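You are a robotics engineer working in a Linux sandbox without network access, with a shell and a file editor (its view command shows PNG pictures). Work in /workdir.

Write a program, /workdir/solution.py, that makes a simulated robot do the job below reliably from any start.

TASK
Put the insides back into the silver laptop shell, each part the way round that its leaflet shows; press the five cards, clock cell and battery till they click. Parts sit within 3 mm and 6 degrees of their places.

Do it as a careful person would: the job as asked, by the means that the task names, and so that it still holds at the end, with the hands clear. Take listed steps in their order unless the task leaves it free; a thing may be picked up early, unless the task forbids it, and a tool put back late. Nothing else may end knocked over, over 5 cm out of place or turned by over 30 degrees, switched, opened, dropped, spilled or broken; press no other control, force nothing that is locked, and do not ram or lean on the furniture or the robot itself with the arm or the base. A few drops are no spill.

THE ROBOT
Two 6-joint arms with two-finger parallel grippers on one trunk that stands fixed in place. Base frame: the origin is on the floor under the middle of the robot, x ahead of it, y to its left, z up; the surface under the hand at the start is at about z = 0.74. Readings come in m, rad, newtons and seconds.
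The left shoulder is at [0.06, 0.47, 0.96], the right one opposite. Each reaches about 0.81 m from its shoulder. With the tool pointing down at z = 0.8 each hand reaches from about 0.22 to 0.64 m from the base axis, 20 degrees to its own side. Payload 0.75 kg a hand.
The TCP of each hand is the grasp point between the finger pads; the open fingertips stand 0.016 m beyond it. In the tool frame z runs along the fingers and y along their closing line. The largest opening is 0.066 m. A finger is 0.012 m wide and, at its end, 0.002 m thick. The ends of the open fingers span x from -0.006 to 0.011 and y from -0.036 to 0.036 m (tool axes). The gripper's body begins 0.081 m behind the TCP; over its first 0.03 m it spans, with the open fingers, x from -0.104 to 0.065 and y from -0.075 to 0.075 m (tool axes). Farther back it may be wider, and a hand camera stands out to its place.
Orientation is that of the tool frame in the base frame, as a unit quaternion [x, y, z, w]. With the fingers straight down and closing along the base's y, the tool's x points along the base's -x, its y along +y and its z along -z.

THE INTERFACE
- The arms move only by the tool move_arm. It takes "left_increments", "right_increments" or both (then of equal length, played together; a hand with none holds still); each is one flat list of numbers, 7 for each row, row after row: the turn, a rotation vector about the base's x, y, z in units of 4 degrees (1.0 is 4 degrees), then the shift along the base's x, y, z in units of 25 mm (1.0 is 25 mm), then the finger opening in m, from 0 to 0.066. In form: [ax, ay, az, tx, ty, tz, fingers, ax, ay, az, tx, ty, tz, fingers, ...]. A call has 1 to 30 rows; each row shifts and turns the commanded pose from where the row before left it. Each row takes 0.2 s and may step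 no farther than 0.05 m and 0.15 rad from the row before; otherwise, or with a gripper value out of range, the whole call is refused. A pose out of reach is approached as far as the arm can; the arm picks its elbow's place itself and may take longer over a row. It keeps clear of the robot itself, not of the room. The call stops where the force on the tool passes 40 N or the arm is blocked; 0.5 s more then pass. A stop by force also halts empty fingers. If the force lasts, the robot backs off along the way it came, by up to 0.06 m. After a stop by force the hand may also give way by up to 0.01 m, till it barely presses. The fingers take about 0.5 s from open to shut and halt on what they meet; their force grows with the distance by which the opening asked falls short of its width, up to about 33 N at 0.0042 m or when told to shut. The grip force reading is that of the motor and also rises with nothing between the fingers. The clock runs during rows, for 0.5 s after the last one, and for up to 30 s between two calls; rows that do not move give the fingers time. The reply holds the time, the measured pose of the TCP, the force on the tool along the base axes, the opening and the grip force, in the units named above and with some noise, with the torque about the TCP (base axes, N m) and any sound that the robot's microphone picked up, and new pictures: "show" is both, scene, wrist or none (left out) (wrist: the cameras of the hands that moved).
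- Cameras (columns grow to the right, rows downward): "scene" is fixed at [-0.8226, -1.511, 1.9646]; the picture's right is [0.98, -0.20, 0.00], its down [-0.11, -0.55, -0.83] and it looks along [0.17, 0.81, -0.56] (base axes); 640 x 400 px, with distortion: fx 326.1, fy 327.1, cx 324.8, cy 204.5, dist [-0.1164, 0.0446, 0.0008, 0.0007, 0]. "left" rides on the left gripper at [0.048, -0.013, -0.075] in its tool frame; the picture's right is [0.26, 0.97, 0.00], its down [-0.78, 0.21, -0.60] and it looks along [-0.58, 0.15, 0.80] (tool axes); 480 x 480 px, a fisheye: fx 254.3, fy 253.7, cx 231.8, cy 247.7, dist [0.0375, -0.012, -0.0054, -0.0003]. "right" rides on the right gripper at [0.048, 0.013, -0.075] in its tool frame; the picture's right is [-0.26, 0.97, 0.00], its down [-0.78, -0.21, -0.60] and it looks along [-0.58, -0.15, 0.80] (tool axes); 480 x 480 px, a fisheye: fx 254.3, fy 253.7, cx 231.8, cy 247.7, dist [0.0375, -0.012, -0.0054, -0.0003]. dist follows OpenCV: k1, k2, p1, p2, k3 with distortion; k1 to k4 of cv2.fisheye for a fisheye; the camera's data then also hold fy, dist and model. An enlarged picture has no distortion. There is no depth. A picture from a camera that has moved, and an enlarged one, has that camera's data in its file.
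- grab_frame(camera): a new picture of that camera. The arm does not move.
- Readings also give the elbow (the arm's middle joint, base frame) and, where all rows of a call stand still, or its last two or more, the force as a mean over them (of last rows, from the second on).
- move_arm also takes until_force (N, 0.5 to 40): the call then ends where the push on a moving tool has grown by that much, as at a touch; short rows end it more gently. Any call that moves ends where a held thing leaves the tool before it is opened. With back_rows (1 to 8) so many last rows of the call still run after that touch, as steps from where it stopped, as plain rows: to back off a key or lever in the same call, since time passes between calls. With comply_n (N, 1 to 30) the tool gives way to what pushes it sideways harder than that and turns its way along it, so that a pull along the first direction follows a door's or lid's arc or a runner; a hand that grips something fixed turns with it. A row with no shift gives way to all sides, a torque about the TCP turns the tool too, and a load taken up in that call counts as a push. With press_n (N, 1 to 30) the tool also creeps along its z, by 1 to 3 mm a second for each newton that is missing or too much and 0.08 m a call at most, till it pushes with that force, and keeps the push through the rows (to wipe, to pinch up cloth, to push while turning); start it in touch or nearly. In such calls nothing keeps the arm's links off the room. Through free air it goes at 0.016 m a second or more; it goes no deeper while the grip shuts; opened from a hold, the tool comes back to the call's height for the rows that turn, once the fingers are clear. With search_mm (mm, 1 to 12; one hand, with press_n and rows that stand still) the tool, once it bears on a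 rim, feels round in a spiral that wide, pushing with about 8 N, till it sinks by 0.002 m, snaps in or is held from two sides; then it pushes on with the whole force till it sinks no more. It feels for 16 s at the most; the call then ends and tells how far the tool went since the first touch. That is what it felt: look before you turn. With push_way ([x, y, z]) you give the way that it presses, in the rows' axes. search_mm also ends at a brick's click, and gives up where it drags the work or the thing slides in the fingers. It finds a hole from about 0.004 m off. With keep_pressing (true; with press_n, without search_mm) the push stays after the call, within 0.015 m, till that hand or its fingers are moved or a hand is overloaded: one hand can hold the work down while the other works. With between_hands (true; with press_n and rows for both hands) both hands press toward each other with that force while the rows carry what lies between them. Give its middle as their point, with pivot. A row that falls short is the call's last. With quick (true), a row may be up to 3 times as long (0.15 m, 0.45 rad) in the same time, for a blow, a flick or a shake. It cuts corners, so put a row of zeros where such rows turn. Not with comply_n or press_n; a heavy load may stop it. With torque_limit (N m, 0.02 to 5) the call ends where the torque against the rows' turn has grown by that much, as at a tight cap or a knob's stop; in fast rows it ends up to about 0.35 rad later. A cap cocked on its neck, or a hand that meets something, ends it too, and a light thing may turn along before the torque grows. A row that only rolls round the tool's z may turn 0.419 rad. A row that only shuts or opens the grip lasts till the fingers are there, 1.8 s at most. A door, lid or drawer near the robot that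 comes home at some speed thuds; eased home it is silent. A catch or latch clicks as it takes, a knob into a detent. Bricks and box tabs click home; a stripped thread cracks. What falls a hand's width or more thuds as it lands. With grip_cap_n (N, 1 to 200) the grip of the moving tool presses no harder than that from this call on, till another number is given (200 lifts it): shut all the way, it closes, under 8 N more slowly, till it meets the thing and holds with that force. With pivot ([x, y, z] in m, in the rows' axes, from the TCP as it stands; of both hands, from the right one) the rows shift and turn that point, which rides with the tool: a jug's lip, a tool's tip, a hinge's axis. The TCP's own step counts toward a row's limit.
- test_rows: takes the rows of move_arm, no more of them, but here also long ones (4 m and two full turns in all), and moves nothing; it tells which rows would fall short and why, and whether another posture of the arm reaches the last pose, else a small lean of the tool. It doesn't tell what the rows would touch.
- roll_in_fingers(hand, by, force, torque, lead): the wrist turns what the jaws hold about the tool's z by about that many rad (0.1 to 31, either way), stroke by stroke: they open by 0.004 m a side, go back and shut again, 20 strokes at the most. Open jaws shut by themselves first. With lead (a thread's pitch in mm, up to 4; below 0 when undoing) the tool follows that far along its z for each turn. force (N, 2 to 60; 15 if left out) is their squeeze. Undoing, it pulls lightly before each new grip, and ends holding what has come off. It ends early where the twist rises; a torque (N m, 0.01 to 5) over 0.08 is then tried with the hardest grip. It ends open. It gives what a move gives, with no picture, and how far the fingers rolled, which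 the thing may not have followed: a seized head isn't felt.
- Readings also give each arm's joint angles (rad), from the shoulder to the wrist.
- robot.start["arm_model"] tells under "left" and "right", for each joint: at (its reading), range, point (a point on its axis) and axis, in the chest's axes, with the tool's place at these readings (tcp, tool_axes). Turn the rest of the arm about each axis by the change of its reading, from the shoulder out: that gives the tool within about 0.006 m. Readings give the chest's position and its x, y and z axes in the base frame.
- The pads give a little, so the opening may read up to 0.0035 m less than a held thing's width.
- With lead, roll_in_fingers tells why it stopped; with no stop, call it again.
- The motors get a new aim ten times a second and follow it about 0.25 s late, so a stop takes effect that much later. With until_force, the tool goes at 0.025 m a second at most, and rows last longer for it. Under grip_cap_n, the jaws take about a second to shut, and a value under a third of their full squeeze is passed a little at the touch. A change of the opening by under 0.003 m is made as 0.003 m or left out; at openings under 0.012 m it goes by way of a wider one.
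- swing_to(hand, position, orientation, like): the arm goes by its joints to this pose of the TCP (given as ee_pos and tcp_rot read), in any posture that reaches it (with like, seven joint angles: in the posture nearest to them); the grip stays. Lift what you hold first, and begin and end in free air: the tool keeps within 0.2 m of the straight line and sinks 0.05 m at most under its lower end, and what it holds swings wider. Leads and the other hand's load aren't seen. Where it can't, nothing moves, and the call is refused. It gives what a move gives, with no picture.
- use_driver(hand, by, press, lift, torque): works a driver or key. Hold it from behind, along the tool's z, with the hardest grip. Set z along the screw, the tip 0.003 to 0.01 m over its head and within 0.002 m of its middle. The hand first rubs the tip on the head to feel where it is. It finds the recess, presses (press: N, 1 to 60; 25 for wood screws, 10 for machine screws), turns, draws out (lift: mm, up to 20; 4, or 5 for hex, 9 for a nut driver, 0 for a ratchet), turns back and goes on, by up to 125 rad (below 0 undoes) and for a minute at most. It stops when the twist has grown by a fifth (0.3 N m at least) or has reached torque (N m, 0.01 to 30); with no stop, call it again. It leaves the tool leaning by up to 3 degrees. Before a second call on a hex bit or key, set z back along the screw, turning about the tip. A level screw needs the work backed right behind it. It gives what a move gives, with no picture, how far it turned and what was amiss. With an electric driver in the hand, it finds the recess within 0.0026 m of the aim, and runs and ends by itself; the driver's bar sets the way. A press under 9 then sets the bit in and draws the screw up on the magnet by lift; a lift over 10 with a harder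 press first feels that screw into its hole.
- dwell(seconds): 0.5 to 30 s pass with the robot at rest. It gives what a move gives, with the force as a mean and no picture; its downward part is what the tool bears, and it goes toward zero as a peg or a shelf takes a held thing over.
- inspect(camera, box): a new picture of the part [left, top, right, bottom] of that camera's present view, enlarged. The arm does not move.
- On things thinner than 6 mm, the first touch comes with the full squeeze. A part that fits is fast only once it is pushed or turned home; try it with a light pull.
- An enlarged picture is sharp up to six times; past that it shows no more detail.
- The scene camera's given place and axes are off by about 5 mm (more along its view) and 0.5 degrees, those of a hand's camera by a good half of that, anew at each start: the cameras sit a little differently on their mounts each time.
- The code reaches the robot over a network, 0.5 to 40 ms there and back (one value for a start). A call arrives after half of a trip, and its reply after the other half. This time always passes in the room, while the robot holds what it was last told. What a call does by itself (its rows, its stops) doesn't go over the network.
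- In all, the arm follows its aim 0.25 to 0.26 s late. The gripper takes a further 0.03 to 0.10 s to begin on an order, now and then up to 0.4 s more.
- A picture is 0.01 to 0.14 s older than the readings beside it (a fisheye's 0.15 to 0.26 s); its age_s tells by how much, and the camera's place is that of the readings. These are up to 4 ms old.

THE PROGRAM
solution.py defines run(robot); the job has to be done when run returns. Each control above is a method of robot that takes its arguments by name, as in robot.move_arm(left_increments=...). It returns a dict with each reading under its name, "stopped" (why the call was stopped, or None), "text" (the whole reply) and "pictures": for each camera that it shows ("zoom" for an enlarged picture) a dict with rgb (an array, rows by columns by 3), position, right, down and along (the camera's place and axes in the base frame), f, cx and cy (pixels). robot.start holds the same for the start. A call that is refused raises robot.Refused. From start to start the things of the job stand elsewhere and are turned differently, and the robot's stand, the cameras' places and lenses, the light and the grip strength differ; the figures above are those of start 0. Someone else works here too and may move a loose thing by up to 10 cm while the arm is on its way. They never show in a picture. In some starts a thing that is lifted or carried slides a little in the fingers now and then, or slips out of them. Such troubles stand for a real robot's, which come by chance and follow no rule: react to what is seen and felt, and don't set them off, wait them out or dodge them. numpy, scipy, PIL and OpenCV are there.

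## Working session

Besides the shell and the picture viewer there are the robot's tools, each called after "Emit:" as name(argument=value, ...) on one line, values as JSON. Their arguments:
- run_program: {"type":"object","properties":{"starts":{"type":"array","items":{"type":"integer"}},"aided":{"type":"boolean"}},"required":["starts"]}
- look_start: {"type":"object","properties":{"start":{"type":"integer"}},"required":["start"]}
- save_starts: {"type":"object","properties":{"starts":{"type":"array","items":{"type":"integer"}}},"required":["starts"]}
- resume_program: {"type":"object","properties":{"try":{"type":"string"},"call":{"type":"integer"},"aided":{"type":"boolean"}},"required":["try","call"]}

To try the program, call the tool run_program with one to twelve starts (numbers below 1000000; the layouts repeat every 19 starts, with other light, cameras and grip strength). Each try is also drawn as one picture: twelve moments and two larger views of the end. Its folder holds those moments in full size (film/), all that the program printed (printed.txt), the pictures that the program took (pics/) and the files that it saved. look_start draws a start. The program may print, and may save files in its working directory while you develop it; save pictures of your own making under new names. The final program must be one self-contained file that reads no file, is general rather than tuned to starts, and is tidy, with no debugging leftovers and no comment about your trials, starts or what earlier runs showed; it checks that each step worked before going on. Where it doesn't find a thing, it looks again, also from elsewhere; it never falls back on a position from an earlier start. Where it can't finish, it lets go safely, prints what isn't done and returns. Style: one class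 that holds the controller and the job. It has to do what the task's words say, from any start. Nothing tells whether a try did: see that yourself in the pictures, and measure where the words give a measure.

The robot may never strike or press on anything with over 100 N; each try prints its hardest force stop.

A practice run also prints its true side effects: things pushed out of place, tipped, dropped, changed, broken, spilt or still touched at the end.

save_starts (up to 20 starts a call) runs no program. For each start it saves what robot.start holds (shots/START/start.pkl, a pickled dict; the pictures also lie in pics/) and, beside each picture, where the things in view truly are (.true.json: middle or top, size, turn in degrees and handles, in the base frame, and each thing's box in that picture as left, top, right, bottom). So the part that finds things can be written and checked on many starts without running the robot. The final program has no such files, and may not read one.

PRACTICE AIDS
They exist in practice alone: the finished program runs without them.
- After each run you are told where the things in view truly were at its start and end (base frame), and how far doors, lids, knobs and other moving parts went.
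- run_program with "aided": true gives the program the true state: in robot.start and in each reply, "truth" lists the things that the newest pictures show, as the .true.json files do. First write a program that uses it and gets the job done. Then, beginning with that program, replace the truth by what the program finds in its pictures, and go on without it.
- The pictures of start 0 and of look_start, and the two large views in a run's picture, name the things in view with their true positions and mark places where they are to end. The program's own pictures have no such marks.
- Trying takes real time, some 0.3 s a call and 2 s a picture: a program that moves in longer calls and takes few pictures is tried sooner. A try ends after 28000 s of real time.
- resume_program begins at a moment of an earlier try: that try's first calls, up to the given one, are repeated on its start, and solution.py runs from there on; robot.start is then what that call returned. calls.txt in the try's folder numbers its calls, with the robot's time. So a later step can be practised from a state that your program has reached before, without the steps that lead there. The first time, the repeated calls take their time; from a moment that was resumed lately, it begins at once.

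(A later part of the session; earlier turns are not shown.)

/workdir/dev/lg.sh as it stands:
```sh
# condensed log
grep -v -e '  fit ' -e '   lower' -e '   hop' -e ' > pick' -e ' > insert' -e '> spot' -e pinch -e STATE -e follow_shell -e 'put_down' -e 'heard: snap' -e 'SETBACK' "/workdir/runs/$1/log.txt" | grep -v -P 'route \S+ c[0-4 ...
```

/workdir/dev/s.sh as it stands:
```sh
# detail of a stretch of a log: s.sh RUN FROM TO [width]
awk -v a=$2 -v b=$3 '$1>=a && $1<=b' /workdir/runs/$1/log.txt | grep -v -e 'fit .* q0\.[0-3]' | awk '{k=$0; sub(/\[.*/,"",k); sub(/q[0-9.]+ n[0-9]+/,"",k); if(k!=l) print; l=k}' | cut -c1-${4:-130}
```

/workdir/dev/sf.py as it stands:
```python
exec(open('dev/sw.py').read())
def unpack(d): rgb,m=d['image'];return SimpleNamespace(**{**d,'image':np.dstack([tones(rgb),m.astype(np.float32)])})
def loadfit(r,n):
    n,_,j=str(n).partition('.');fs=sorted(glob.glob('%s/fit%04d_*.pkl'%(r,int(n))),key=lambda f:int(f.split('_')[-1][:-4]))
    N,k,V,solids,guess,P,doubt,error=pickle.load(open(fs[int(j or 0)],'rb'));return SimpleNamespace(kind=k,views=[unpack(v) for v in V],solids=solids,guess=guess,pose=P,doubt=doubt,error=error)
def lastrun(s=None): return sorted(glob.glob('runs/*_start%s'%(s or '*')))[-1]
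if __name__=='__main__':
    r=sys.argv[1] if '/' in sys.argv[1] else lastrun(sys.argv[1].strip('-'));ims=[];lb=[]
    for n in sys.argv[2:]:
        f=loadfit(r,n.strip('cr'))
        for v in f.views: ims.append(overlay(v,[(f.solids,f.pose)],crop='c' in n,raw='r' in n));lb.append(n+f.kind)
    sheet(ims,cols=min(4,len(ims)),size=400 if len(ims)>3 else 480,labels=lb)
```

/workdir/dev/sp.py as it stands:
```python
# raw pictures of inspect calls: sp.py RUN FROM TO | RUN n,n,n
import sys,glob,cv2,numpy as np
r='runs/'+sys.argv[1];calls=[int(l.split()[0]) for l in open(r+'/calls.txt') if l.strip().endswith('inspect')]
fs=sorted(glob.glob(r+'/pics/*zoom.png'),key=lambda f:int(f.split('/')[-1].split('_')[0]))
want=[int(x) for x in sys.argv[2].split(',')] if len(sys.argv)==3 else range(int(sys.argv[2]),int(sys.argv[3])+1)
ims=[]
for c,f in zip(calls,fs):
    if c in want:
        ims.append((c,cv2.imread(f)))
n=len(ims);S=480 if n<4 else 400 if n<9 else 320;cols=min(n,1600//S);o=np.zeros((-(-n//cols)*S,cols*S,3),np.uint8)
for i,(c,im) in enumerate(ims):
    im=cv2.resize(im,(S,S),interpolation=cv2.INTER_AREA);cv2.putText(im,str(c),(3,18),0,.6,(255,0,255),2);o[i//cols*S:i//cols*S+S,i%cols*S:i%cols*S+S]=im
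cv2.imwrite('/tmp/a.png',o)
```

View /tmp/a.png

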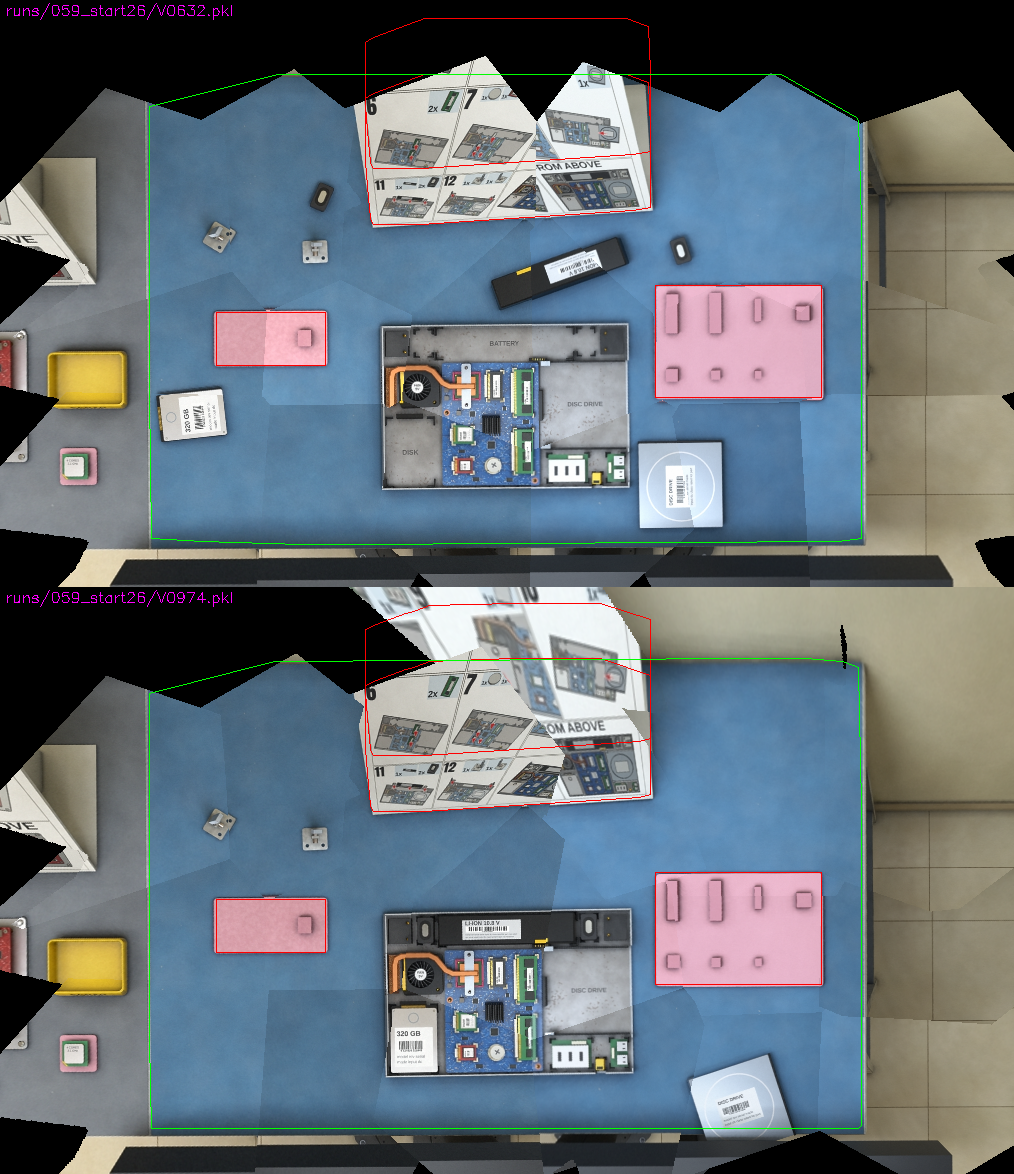

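```bash
cd /workdir; ls dev; grep -il drag dev/* runs/*/*.py 2>/dev/null | head; ls runs/059_start26 | grep -v -e ^fit -e ^state -e ^mark | head -20; ls *.md *.txt 2>/dev/null
```

```text
F.pkl
Fb.pkl
ba.py
body.pkl
bt.py
c1.py
c2.py
c3.py
cal3.pkl
cal3.py
cal4.py
ce.py
ck.py
ck2.py
dbg.py
dortho.py
dpick.py
dshow.py
e1.py
e2.py
e3.py
e4.py
e5.py
e6.py
e7.py
e8.py
e9.py
ef.py
fg.py
fg2.py
fg3.py
fg4.py
fing.py
fingers.pkl
flip.py
fr.py
fr2.py
fr3.py
full1.py
h1.py
h2.py
h3.py
h4.py
hinges.pkl
id1.py
id2.py
id3.py
ih.py
job.py
k1.py
k2.py
k3.py
k4.py
kerr.py
kin.py
lag.py
leaf.png
lg.sh
lib0.py
lib1.py
lib2.py
m1.py
mem.py
mk.sh
mo.py
off.py
p1.py
p2.py
p3.py
p4.py
pl1.py
pl2.py
plot.py
r_part.py
r_shell.py
rf.py
rg.py
ro.py
s.sh
s19.py
sf.py
sh.py
sheet.py
shell_ba.pkl
shell_sw.pkl
shm.py
show.py
sm.py
sp.py
st.py
stitch.py
su.py
su2.py
sub.py
sw.py
sw2.py
sweep.py
t1.py
t10.py
t11.py
t12.py
t13.py
t14.py
t16.py
t17.py
t18.py
t19.py
t2.py
t20.py
t21.py
t22.py
t23.py
t24.py
t25.py
t3.py
t30.py
t31.py
t32.py
t33.py
t34.py
t35.py
t4.py
t5.py
t6.py
t7.py
t8.py
t9.py
v1.py
v2.py
v3.py
v4.py
v5.py
v6.py
v7.py
v8.py
vis.py
dev/t2.py
dev/t3.py
runs/048_start0/solution.py
runs/048_start1/solution.py
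runs/048_start5/solution.py
runs/048_start7/solution.py
runs/049_start7/solution.py
runs/050_start7/solution.py
runs/051_start0/solution.py
runs/052_start5/solution.py
V0080.pkl
V0632.pkl
V0974.pkl
V1079.pkl
V1184.pkl
V1441.pkl
calls.txt
film
film.png
log.txt
pics
printed.txt
solution.py
```

```bash
cd /workdir; bash dev/lg.sh 059_start40 170 | awk '$1>=880 && $1<=1070'; bash dev/s.sh 059_start40 985 1012 150
```

```text
921  > lay_down right
926    inspect caddy True [-0.4 0.4 -0.7 | -1.0 -0.7 -0.5][-0.1 0.7 0.0 | -0.0 0.0 -0.1]
928   at [314.1 -322.7 -1.1 | 0.2 0.1 -160.8] ([0.313, -0.322, 0.747], 19.0, 0)
934    shove right 121.5 to [307.9 -422.5 -1.1 | -0.2 -0.0 146.9]
936   at [308.3 -421.2 -0.9 | -0.2 -0.2 147.0] ([0.307, -0.421, 0.747], -33.0, 0)
941    shove right 72.5 to [349.8 -372.4 -0.9 | -0.2 -0.2 126.9]
943   at [347.5 -381.8 -0.8 | -0.1 -0.2 126.8] ([0.346, -0.381, 0.747], -53.0, 0)
948    shove right 138.0 to [308.7 -265.4 -0.8 | -0.1 -0.1 88.5]
950   at [311.8 -265.1 -0.7 | 0.1 -0.2 88.5] ([0.311, -0.266, 0.747], -92.0, 0)
950  > stand_up drive
964   at [314.3 -201.0 0.2 | 0.0 0.0 88.0] ([0.314, -0.201, 0.804], 88.0, 90)
964    route upright drive c3.8 right w13 tip[  0.  -0. 104.] lean0 RELAY [285.0 11.4 4.2 | -0.0 0.0 178.0] 
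976    route upright drive c3.7 right w13 tip[  0.2   0.2 105.4] lean2 RELAY [285.0 11.4 4.2 | -0.0 0.0 178.0] 
993   at [272.5 12.5 4.2 | 0.3 -0.0 179.7] ([0.341, 0.008, 0.767], -3.0, 8)
993    route upright drive c0.4 left w13 tip[ -0.   -0.1 104.5] lean6 
1004 LETGO RuntimeError: the fingers missed it
1008   at [270.1 22.7 4.2 | 0.4 0.1 178.0] ([0.341, 0.008, 0.767], -3.0, 8)
1008    route upright drive c1.4 left w13 tip[ -0.    0.4 105.5] lean18 
1011 LETGO RuntimeError: it has moved
1015   at [268.1 30.1 4.3 | 0.4 0.1 177.7] ([0.341, 0.008, 0.767], -3.0, 8)
1015    route upright drive c1.5 left w13 tip[ -0.   -0.6 106.5] lean30 
1028 LETGO RuntimeError: the fingers missed it
1032   at [269.4 35.0 4.3 | 0.4 0.2 177.8] ([0.341, 0.008, 0.767], -3.0, 8)
1032    route upright drive c1.9 left w13 tip[  0.    0.3 105. ] lean-12 
1048 LETGO RuntimeError: the fingers missed it
1052   at [269.7 36.7 4.2 | 0.2 0.2 177.8] ([0.341, 0.008, 0.767], -3.0, 8)
1052    route upright drive c2.8 left w13 tip[  0.   -0.1 104.5] lean-6 
1067 LETGO RuntimeError: the fingers missed it
988    lower h -0.3 miss [-0.1 -0.6  0.3 -0.4] bear 4.0/3.2
991 STATE upright drive t=1831 cpu=162
993      fit upright drive q0.42 n30 [-2.5 1.0 -0.0 | -0.0 -0.0 0.2] z4.2
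993   at [272.5 12.5 4.2 | 0.3 -0.0 179.7] ([0.341, 0.008, 0.767], -3.0, 8)
993    route upright drive c0.4 left w13 tip[ -0.   -0.1 104.5] lean6 
993  > pick upright drive
997      fit upright drive q0.44 n70 [-0.0 -2.2 0.0 | 0.0 -0.1 -0.8] z4.2
1000    lower h -0.6 miss [ 0.5 -3.2  0.6  0.4] bear 2.1/5.2
1001    pinch gap 0.0 F 22.9
1004   SETBACK in pick the fingers missed it
1004 LETGO RuntimeError: the fingers missed it
1004  > follow_shell
1006      fit ? q0.61 n805 [-0.3 -0.5 -0.2 | -0.0 0.0 -0.2] z-0.0
1006 STATE upright drive t=1862 cpu=163
1008      fit upright drive q0.94 n29 [2.6 -7.8 0.0 | 0.0 0.0 -0.8] z4.2
1008   at [270.1 22.7 4.2 | 0.4 0.1 178.0] ([0.341, 0.008, 0.767], -3.0, 8)
1008    route upright drive c1.4 left w13 tip[ -0.    0.4 105.5] lean18 
1008  > pick upright drive
1011   SETBACK in pick it has moved
1011 LETGO RuntimeError: it has moved
1011  > follow_shell
```

```bash
cd /workdir; bash dev/s.sh 059_start40 964 992 150; python3 dev/sp.py 059_start40 975 1010; head -c 2500 dev/t2.py; echo; echo -----; head -c 2500 dev/t3.py; ls -d runs/00[2-6]*; cat runs/003*/printed.txt | head -40
```

```text
964      fit upright drive q0.94 n44 [0.3 -2.2 0.0 | 0.0 0.0 -0.0] z0.2
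964   at [314.3 -201.0 0.2 | 0.0 0.0 88.0] ([0.314, -0.201, 0.804], 88.0, 90)
964    route upright drive c3.8 right w13 tip[  0.  -0. 104.] lean0 RELAY [285.0 11.4 4.2 | -0.0 0.0 178.0] 
964  > pick upright drive
966      fit upright drive q1.00 n183 [-0.2 -0.1 -0.0 | -0.0 -0.0 -0.2] z0.2
971    lower h -1.4 miss [ 1.1  0.5  1.4 -4.3] bear 2.8/5.4
972    hop miss [-0.1  0.3 -0.5 -4.3]
973    lower h 0.4 miss [-0.1  0.3 -0.4 -2.3] bear 2.5/5.4
974    pinch gap 12.1 F 28.8
976      fit upright drive q0.77 n87 [-0.4 -1.6 -0.0 | -0.7 0.3 0.4] z14.7
976    route upright drive c3.7 right w13 tip[  0.2   0.2 105.4] lean2 RELAY [285.0 11.4 4.2 | -0.0 0.0 178.0] 
976  > put_down right
978      fit upright drive q0.81 n101 [0.1 -0.7 -0.2 | -0.3 0.0 0.1] z31.2
988    lower h -0.3 miss [-0.1 -0.6  0.3 -0.4] bear 4.0/3.2
991 STATE upright drive t=1831 cpu=162
def run(robot):
    y=Y(robot);h='left';N=('caddy',)
    R=tool_axes(0,0,12*DEG)
    P=np.array([.42,.56,.74])
    y.go(h,P+[0,0,.1],R,it=1,gap=.066,step=.04);y.go(h,P+[0,0,.02],R);y.say(h,'above',N)
    low=-1 if R[2,1]>0 else 1
    print('low finger',low)
    y.rel(h,[0,0,-.035],until_force=4,step=.004,grip_cap_n=1);y.say(h,'touch',N,False)
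    y.rel(h,[0,0,-.008],extra=1,step=.004);y.say(h,'press',N,False)
    for i in range(5):
        y.rel(h,[0,-low*.004,0],step=.002);y.say(h,'side',N,i==4)
    y.rel(h,[0,0,.03],step=.01);y.say(h,'up',N)
    y.rel(h,[0,0,0],extra=10);y.say(h,'wait',N,False)
    y.rel(h,[0,0,.1],grip_cap_n=200)
    # drive
    h='right';N=('drive','shell','jack')
    c=truth(robot,'drive');P=np.array([*c['centre'][:2],.7535])
    R=tool_axes(0)
    y.go(h,P+[0,0,.08],R,it=1,gap=.066,step=.04);y.go(h,P+[0,0,.015],R);y.say(h,'above',N)
    y.rel(h,[0,0,-.035],until_force=4,step=.004);y.say(h,'touch',N,False)
    y.rel(h,[0,0,-.006],extra=1,step=.004);y.say(h,'press',N,False)
    y.rel(h,[.04,0,0],step=.004);y.say(h,'drag',N)
    y.rel(h,[.03,0,0],[0,0,11*DEG],step=.004);y.say(h,'turn',N)
    y.rel(h,[0,.05,0],step=.004);y.say(h,'drag y',N)
    for i in range(4): y.rel(h,[0,.015,0],step=.004);y.say(h,'drag y',N)
    y.rel(h,[0,0,.06]);y.say(h,'end',N)
    y.save()

-----
def run(robot):
    y=Y(robot);h='left';N=('board',)
    b=truth(robot,'main board');sh=truth(robot,'shell');S=flat(*sh['centre'][:2],.74,sh['yaw']*DEG)
    P=np.array([*b['centre'][:2],.746]);R=tool_axes((b['yaw']+90)*DEG)
    y.go(h,P+[0,0,.1],R,it=1,gap=.045,step=.04);y.go(h,P+[0,0,.02],R);y.go(h,P,R,step=.005)
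    y.rel(h,[0,0,0],gap=0,extra=4);y.say(h,'grip',('main',))
    y.rel(h,[0,0,.06],step=.01);y.say(h,'lift',('main',))
    P=apply(S,[-.023,-.025,.012]);R=tool_axes((sh['yaw']+90)*DEG)
    y.go(h,P+[0,0,.04],R,it=2);y.go(h,P+[0,0,.012],R,it=3,step=.004);y.say(h,'over',('main',))
    y.rel(h,[0,0,-.025],until_force=5,step=.003);y.say(h,'down',('main',))
    y.rel(h,[0,0,0],gap=.045,extra=3);y.rel(h,[0,0,.07]);y.say(h,'left',('main',));print(P)
    N=('caddy',)
    c=truth(robot,'caddy');P=np.array([*c['centre'][:2],.7495]);R=tool_axes((c['yaw']+180)*DEG-np.pi)
    y.go(h,P+[0,0,.08],R,it=1,gap=.066,step=.04);y.go(h,P+[0,0,.01],R);y.say(h,'above',N)
    y.rel(h,[0,0,-.025],until_force=3,step=.003);y.say(h,'touch',N,False)
    for p in (4,8):
        y.rel(h,[0,-.03,0],step=.003,press_n=p);y.say(h,'drag%d'%p,N)
        y.rel(h,[0,0,0],[0,0,20*DEG],step=.004,press_n=p);y.say(h,'turn%d'%p,N)
    y.rel(h,[0,0,.08]);y.say(h,'up',N)
    y.go(h,[.3,.4,.95],tool_axes(0),it=1,step=.04)
    h='right';N=('drive',)
    c=truth(robot,'drive');P=np.array([*c['centre'][:2],.7535])
    R=tool_axes(0)
    y.go(h,P+[0,0,.08],R,it=1,gap=.066,step=.04);y.go(h,P+[0,0,.015],R);y.say(h,'above',N)
    y.rel(h,[0,0,-.035],until_force=3,step=.004);y.say(h,'touch',N,False)
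    for p in (4,8):
        y.rel(h,[.025,0,0],step=.003,press_n=p);y.say(h,'drag%d'%p,N)
        y.rel(h,[0,0,0],[0,0,15*DEG],step=.004,press_n=p);y.say(h,'turn%d'%p,N)
    y.rel(h,[0,0,.08]);y.say(h,'up',N)
    # shell by its front wall
    N=('shell','main')
    P=apply(S,[.09,-.1215,.009]);R=tool_axes(sh['yaw']*DEG+np.pi)
    y.go(h,P+[0,0,.08],R,it=1,gap=.02,step=.04);y.go(h,P+[0,0,.02],R);y.go(h,P,R,step=.005);y.say(h,'wall',N)
    y.rel(h,[0,0,0],gap=0,extra=4);y.say(h,'grip',N)
    y.rel(h,[-.04,0,0],step=.004);y.say(h,'pull',N)
    y.rel(h,[0,-.03,0],step=.004);y.say(h,'side',N)
    y.rel(h,[-.02,0,0],step=.004);y.say(h,'pull',N)
    y.rel(h,[0,0,0],gap=.02,extra=4);y.rel(h,[0,0,.1]);y.say(h,'end',N)
    y.save()ls: cannot access 'runs/00[2-6]*': No such file or directory
cat: 'runs/003*/printed.txt': No such file or directory
```

View /tmp/a.png

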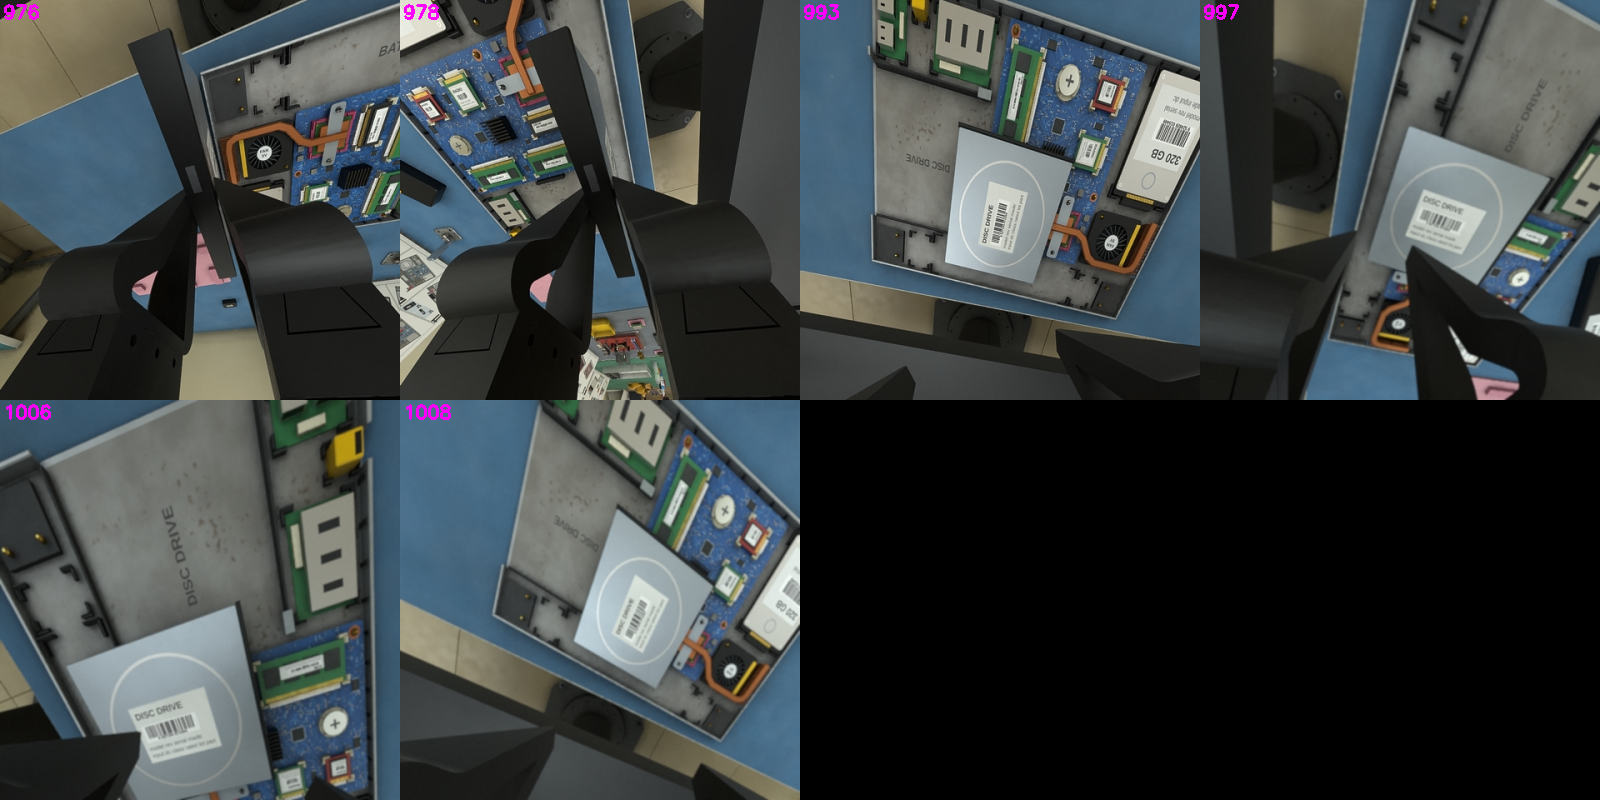

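```bash
cd /workdir; bash dev/s.sh 059_start31 1135 1200 150; python3 dev/sp.py 059_start31 1160 1202
```

```text
1139    lower h 9.2 miss [-2.   1.3 -9.2 -2.4] bear 5.2/4.7
1140    hop miss [ 1.4 -2.9 -8.5  5. ]
1142    lower h 8.7 miss [-0.  -0.5 -8.7 -7.4] bear 5.2/4.7
1143    hop miss [-0.1 -1.  -8.7  5.8]
1146    lower h 7.8 miss [ 0.8  0.5 -7.8  2.7] bear 4.8/4.7
1147    hop miss [ 0.5 -0.9 -8.   1. ]
1157    lower h 7.6 miss [-0.9  0.9 -7.6 -3.2] bear 4.8/4.7
1158    hop miss [ 1.6 -2.5 -7.1  5.4]
1160    lower h 7.0 miss [ 0.7 -0.7 -7.  -0.1] bear 5.8/4.7
1161    hop miss [ 0.4 -0.6 -6.8  1.7]
1166    lower h 6.6 miss [ 0.1  0.6 -6.6  3. ] bear 4.9/4.7
1167    hop miss [-0.1 -0.3 -6.3  0.3]
1169    lower h 6.3 miss [-0.3 -0.2 -6.3  0.3] bear 4.8/4.7
1170    hop miss [ 1.9 -1.4 -5.6 -2.6]
1173    lower h 5.4 miss [-0.5  1.1 -5.4 -1.4] bear 5.3/4.7
1174    hop miss [-0.3  0.2 -5.9 -0.7]
1186    lower h 5.2 miss [ 0.1  0.6 -5.2  4.7] bear 5.2/4.7
1191      fit ? q0.69 n257 [0.2 0.0 -0.3 | 0.0 -0.0 0.1] z-0.2
1196      fit ? q0.64 n345 [1.8 0.9 -0.2 | 0.0 -0.1 0.0] z-0.1
1196    inspect hinge False [-1.5 -4.7 4.3 | -0.4 1.3 1.0][0.3 0.7 4.3 | 0.5 0.0 -0.3]
1196 STATE hinge t=2198 cpu=177
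1198    examine hinge False q0.31 [455.2 -24.4 16.0 | 1.2 -0.1 -92.6] [([0.465, 0.297, 0.776], -92.0, 0), ([0.456, -0.055, 0.774], -92.0, 74)]
1200  > spot hinge
1200  > sweep
```

View /tmp/a.png

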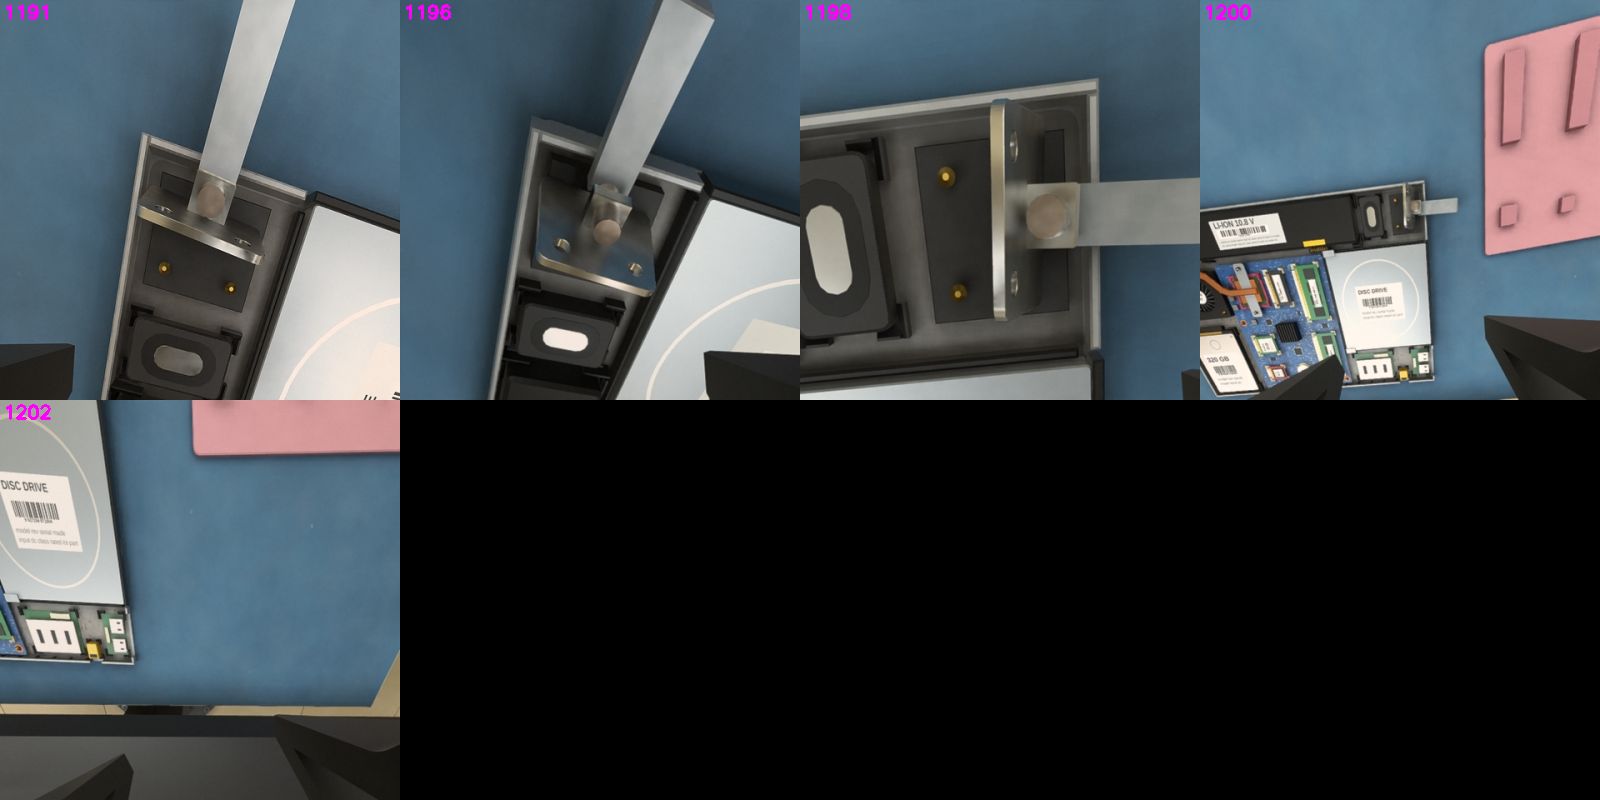

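```bash
cd /workdir; awk '$1>=1095 && $1<=1140' runs/059_start31/log.txt | cut -c1-150 | tail -42; ls runs/059_start31/fit11[12]* | head -30
```

```text
1113      fit hinge q0.36 n207 [-3.0 -0.2 -0.1 | 0.4 0.1 -0.1] z-0.5
1113      fit hinge q0.36 n173 [0.8 -0.2 -0.0 | 0.4 0.1 -0.1] z-0.4
1113      fit hinge q0.14 n68 [0.5 2.7 -0.2 | -0.4 -0.9 -0.1] z-0.5
1113      fit hinge q0.18 n97 [0.5 2.7 -0.3 | 0.4 0.1 -0.1] z-0.7
1113      fit hinge q0.39 n198 [-1.6 2.3 6.7 | -0.3 -3.2 0.1] z6.4
1113      fit hinge q0.26 n126 [-1.7 1.5 -0.0 | -0.0 1.3 -0.1] z-0.4
1113      fit hinge q0.37 n181 [1.1 1.3 -2.2 | 0.2 -0.8 -0.2] z-2.6
1113      fit hinge q0.34 n180 [-1.5 -1.2 7.0 | -0.5 0.1 -0.2] z6.7
1113      fit hinge q0.20 n88 [1.7 0.9 0.9 | 0.1 1.3 0.0] z0.5
1113   at [664.3 518.1 -0.4 | 0.1 0.3 14.5] ([0.465, 0.296, 0.776], -92.0, 0) ([0.66, 0.518, 0.766], 15.0, 0)
1113    route hinge c1.3 left w12 tip[12.6 -0.  27.5] lean30 
1113  > pick hinge
1116      fit hinge q0.58 n286 [-0.0 -0.1 0.1 | 0.2 -0.0 0.1] z-0.3
1116      fit hinge q0.24 n132 [-1.3 -0.0 0.7 | 0.2 -0.0 0.1] z0.3
1116      fit hinge q0.25 n136 [-1.0 -0.3 -0.6 | -0.0 -0.8 0.2] z-1.0
1116      fit hinge q0.31 n147 [-0.1 -0.2 -0.2 | 0.0 0.0 0.1] z-0.6
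1116      fit hinge q0.58 n286 [-0.0 2.7 0.1 | 0.2 -0.0 0.1] z-0.3
1120    lower h 0.0 miss [ 0.4  0.4 -0.  -9.5] bear 3.1/6.1
1121    pinch gap 11.2 F 13.1
1123      fit hinge q0.43 n131 [-0.5 -4.1 0.8 | -5.3 0.4 -0.1] z16.5
1123      fit hinge q0.35 n102 [-0.4 -3.4 -2.2 | -3.0 0.4 0.0] z13.4
1123      fit hinge q0.22 n63 [0.2 -2.3 0.1 | 2.0 0.6 1.1] z15.8
1123      fit hinge q0.37 n76 [-0.3 -1.5 1.1 | -0.3 0.1 -0.3] z16.9
1123      fit hinge q0.36 n105 [-0.4 0.9 -0.8 | 0.9 0.6 0.3] z15.0
1123      fit hinge q0.48 n141 [1.7 -3.3 2.0 | -4.4 -0.0 -0.3] z15.0
1123      fit hinge q0.17 n35 [4.1 2.6 1.3 | -1.4 0.4 -0.6] z16.2
1123      fit hinge q0.24 n112 [1.4 -1.9 1.8 | -1.1 -2.5 0.1] z14.0
1123      fit hinge q0.40 n128 [4.1 -2.6 2.1 | 2.2 4.2 -0.5] z18.1
1123    route hinge c0.4 left w12 tip[ 9.7  1.4 27.3] lean24 
1123  > insert left
1126      fit hinge q0.39 n89 [0.1 -0.4 0.7 | -0.2 -0.8 0.2] z35.5
1126      fit hinge q0.31 n98 [-1.9 -0.5 0.3 | 0.3 1.2 0.1] z35.1
1126      fit hinge q0.54 n123 [-2.5 -0.8 1.6 | 0.1 4.8 0.4] z36.4
1126      fit hinge q0.30 n63 [-0.1 -0.4 -1.8 | 0.1 -0.3 -0.0] z33.0
1126      fit hinge q0.35 n78 [0.1 -0.3 1.1 | 0.2 -0.8 -0.2] z35.9
1126      fit hinge q0.48 n212 [2.3 -0.3 -0.6 | 0.3 -1.0 0.7] z31.7
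1126      fit hinge q0.38 n99 [-0.1 -0.4 2.2 | -0.1 -1.7 0.1] z36.3
1126      fit hinge q0.42 n183 [-0.3 -0.3 0.5 | 0.3 1.8 1.0] z32.0
1126      fit hinge q0.76 n201 [-1.4 -0.7 -0.5 | -0.2 -5.2 0.6] z35.2
1127      fit ? q0.73 n139 [-0.2 -0.8 -0.9 | -0.0 -0.1 -0.2] z-0.8
1139    lower h 9.2 miss [-2.   1.3 -9.2 -2.4] bear 5.2/4.7
1140    hop miss [ 1.4 -2.9 -8.5  5. ]
runs/059_start31/fit1111_389.pkl
runs/059_start31/fit1111_390.pkl
runs/059_start31/fit1111_391.pkl
runs/059_start31/fit1113_392.pkl
runs/059_start31/fit1113_393.pkl
runs/059_start31/fit1113_394.pkl
runs/059_start31/fit1113_395.pkl
runs/059_start31/fit1113_396.pkl
runs/059_start31/fit1113_397.pkl
runs/059_start31/fit1113_398.pkl
runs/059_start31/fit1113_399.pkl
runs/059_start31/fit1113_400.pkl
runs/059_start31/fit1113_401.pkl
runs/059_start31/fit1113_402.pkl
runs/059_start31/fit1113_403.pkl
runs/059_start31/fit1113_404.pkl
runs/059_start31/fit1113_405.pkl
runs/059_start31/fit1113_406.pkl
runs/059_start31/fit1113_407.pkl
runs/059_start31/fit1116_408.pkl
runs/059_start31/fit1116_409.pkl
runs/059_start31/fit1116_410.pkl
runs/059_start31/fit1116_411.pkl
runs/059_start31/fit1116_412.pkl
runs/059_start31/fit1123_413.pkl
runs/059_start31/fit1123_414.pkl
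runs/059_start31/fit1123_415.pkl
runs/059_start31/fit1123_416.pkl
runs/059_start31/fit1123_417.pkl
runs/059_start31/fit1123_418.pkl
```

```bash
cd /workdir; grep -n 'STATE hinge' runs/059_start30/log.txt | head; bash dev/s.sh 059_start30 1225 1300 170 | grep -v -e 'spot' | tail -50
```

```text
975:1545 STATE hinge t=2734 cpu=236
1062:1596 STATE hinge t=2816 cpu=239
1094:1638 STATE hinge t=2882 cpu=249
1219:1794 STATE hinge t=3177 cpu=266
1225      fit ? q0.94 n284 [1.4 -0.9 -0.4 | 0.0 -0.0 -0.2] z7.3
1225      fit pipe q0.79 n449 [1.3 -0.5 -2.2 | 0.2 -0.7 0.2] z-742.2
1227      fit ? q0.88 n230 [0.0 -0.0 -0.7 | 0.0 0.0 -0.1] z7.0
1227      fit pipe q0.77 n967 [0.9 -0.6 -1.1 | -0.7 -1.1 0.4] z-741.1
1227    inspect pipe True [0.9 -0.7 -1.2 | -1.0 -1.0 0.4][0.9 -0.6 0.0 | 0.0 0.0 0.4]
1229      fit ? q0.68 n257 [-0.8 1.1 0.4 | -0.0 -0.0 0.1] z0.3
1229      fit port q0.96 n279 [-0.1 0.3 -0.2 | -0.0 0.4 0.1] z-740.2
1231      fit ? q0.70 n441 [-0.0 0.4 -1.0 | -0.0 -0.0 -0.1] z-1.1
1231      fit port q0.91 n648 [-0.0 0.3 0.6 | 0.5 -0.1 0.3] z-739.4
1231    inspect port True [-0.0 0.3 0.5 | 0.6 0.1 0.2][-0.0 0.3 0.0 | -0.0 -0.0 0.2]
1233      fit ? q0.78 n402 [0.6 -0.8 -0.2 | 0.0 0.0 0.3] z-0.3
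1233      fit reader q1.00 n392 [-0.3 -0.0 -0.3 | -0.8 0.2 -0.1] z-740.3
1235      fit ? q0.76 n537 [-0.2 0.3 -0.3 | -0.0 0.1 -0.1] z-0.4
1235      fit reader q0.89 n844 [-0.4 0.0 0.1 | -0.2 0.4 -0.1] z-739.9
1235    inspect reader True [-0.4 0.0 0.1 | -0.3 0.4 -0.1][-0.4 0.0 0.0 | -0.0 0.0 -0.1]
1237      fit ? q0.85 n432 [-0.0 -0.1 0.9 | -0.0 -0.0 0.2] z0.7
1237      fit caddy q1.00 n142 [-0.1 -0.7 -0.5 | -1.9 -0.2 -0.5] z-740.5
1237    inspect caddy True [-0.1 -0.7 -0.5 | -1.9 -0.3 -0.5][-0.1 -0.7 0.0 | -0.0 -0.0 -0.5]
1239      fit ? q0.84 n626 [0.3 -0.8 -0.4 | -0.1 -0.1 -0.1] z-0.5
1239      fit drive q1.00 n428 [0.4 -0.3 -0.4 | 0.1 -0.5 0.1] z-740.4
1239    inspect drive True [0.4 -0.3 -0.4 | 0.1 -0.5 0.1][0.4 -0.3 0.0 | 0.0 0.0 0.1]
1241      fit ? q0.59 n250 [-0.6 0.1 -0.5 | -0.0 -0.0 0.2] z-0.6
1241      fit speaker q0.94 n122 [0.3 -0.1 1.5 | -0.0 -0.2 -0.2] z-738.5
1243      fit ? q0.49 n280 [-0.6 -0.2 -0.7 | 0.0 0.2 -0.0] z-0.8
1243      fit speaker q0.89 n249 [1.0 -0.2 1.0 | -0.0 -3.5 -0.2] z-739.0
1243    inspect speaker True [1.0 -0.2 1.0 | -0.0 -3.7 -0.1][1.0 -0.2 0.0 | 0.0 0.0 -0.1]
1245      fit ? q0.66 n280 [0.5 -1.0 0.3 | -0.0 0.0 -0.2] z0.2
1245      fit speaker q1.00 n94 [0.1 0.5 -0.1 | 0.7 1.1 0.0] z-740.1
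1247      fit ? q0.65 n279 [0.0 0.2 -0.2 | 0.1 -0.0 0.3] z-0.3
1247      fit speaker q0.96 n252 [0.8 0.4 0.6 | 0.6 -1.7 -0.2] z-739.4
1247    inspect speaker True [-0.7 -0.3 0.6 | 2.5 0.2 179.8][-0.7 -0.3 0.0 | 0.0 -0.0 179.8]
1247  > sweep
1284 STATE cell t=2306 cpu=192
1286    examine cell False q0.78 [660.8 455.3 -0.1 | -0.1 -0.4 -5.5] []
1288    examine fallen cell False q0.78 [660.8 455.3 -0.1 | -0.1 -0.4 -5.5] []
1292    examine cell False q0.78 [660.8 455.3 -0.1 | -0.1 -0.4 -5.5] []
1294    examine fallen cell False q0.78 [660.8 455.3 -0.1 | -0.1 -0.4 -5.5] []
1298    examine cell False q0.78 [660.8 455.3 -0.1 | -0.1 -0.4 -5.5] []
1300    examine fallen cell False q0.78 [660.8 455.3 -0.1 | -0.1 -0.4 -5.5] []
1300  > sweep
```

```bash
cd /workdir; python3 dev/sf.py runs/059_start31 1113r 1113 1116r 1116 1123r 1123.5 1126r 1126.8; cp /tmp/a.png /tmp/b.png; bash dev/s.sh 059_start30 425 512 170 | grep -v -e 'spot' | tail -40;  python3 dev/sp.py 059_start30 440 475
```

```text
429    lower h 1.3 miss [-0.2 -0.4 -1.3 -2.3] bear 5.7/5.6
432 STATE memory t=812 cpu=86
434   at [371.7 21.6 3.8 | 0.3 -0.4 4.0] ([0.366, 0.017, 0.745], 3.0, 0)
434    route memory c1.5 left w30 tip[-0.  -0.4  0.2] lean6 
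434  > pick memory
437      fit memory q0.99 n643 [-0.1 -0.4 0.5 | -0.8 0.4 0.0] z4.4
440    lower h -0.3 miss [ 0.2 -1.5  0.3  3. ] bear 7.4/5.5
441    pinch gap 29.3 F 10.2
443      fit memory q0.93 n614 [0.1 -0.7 0.1 | -0.5 0.5 -0.3] z22.7
443    route memory c0.6 left w30 tip[-0.1 -0.1  0.8] lean6 
443  > insert left
445      fit memory q0.91 n571 [-0.2 0.2 0.3 | -0.3 -0.0 0.1] z38.9
446      fit ? q0.88 n293 [0.2 0.5 -0.2 | -0.0 -0.0 -0.1] z7.5
457    lower h 1.8 miss [-0.5  0.5 -1.8 -1.3] bear 6.5/5.2
462      fit ? q0.84 n257 [0.3 -0.3 -0.2 | -0.0 -0.0 -0.0] z7.5
462      fit memory q0.80 n363 [-0.2 -0.4 1.4 | -0.4 -0.1 -0.3] z-738.6
462    inspect memory True [-0.2 -0.4 1.5 | -0.3 -0.1 -0.3][-0.2 -0.4 -0.0 | 0.0 -0.0 -0.3]
466    TEXT heard: snap
467    press memory True
467 STATE cell t=874 cpu=87
469    examine cell False q1.00 [371.7 21.6 3.8 | 0.3 -0.4 4.0] []
471  > sweep
509   SETBACK in locate it was not found
509 LETGO RuntimeError: it was not found
509  > follow_shell
511      fit ? q0.90 n747 [0.3 -0.2 -0.4 | -0.1 0.0 0.1] z-0.5
511 STATE modem t=959 cpu=105
```

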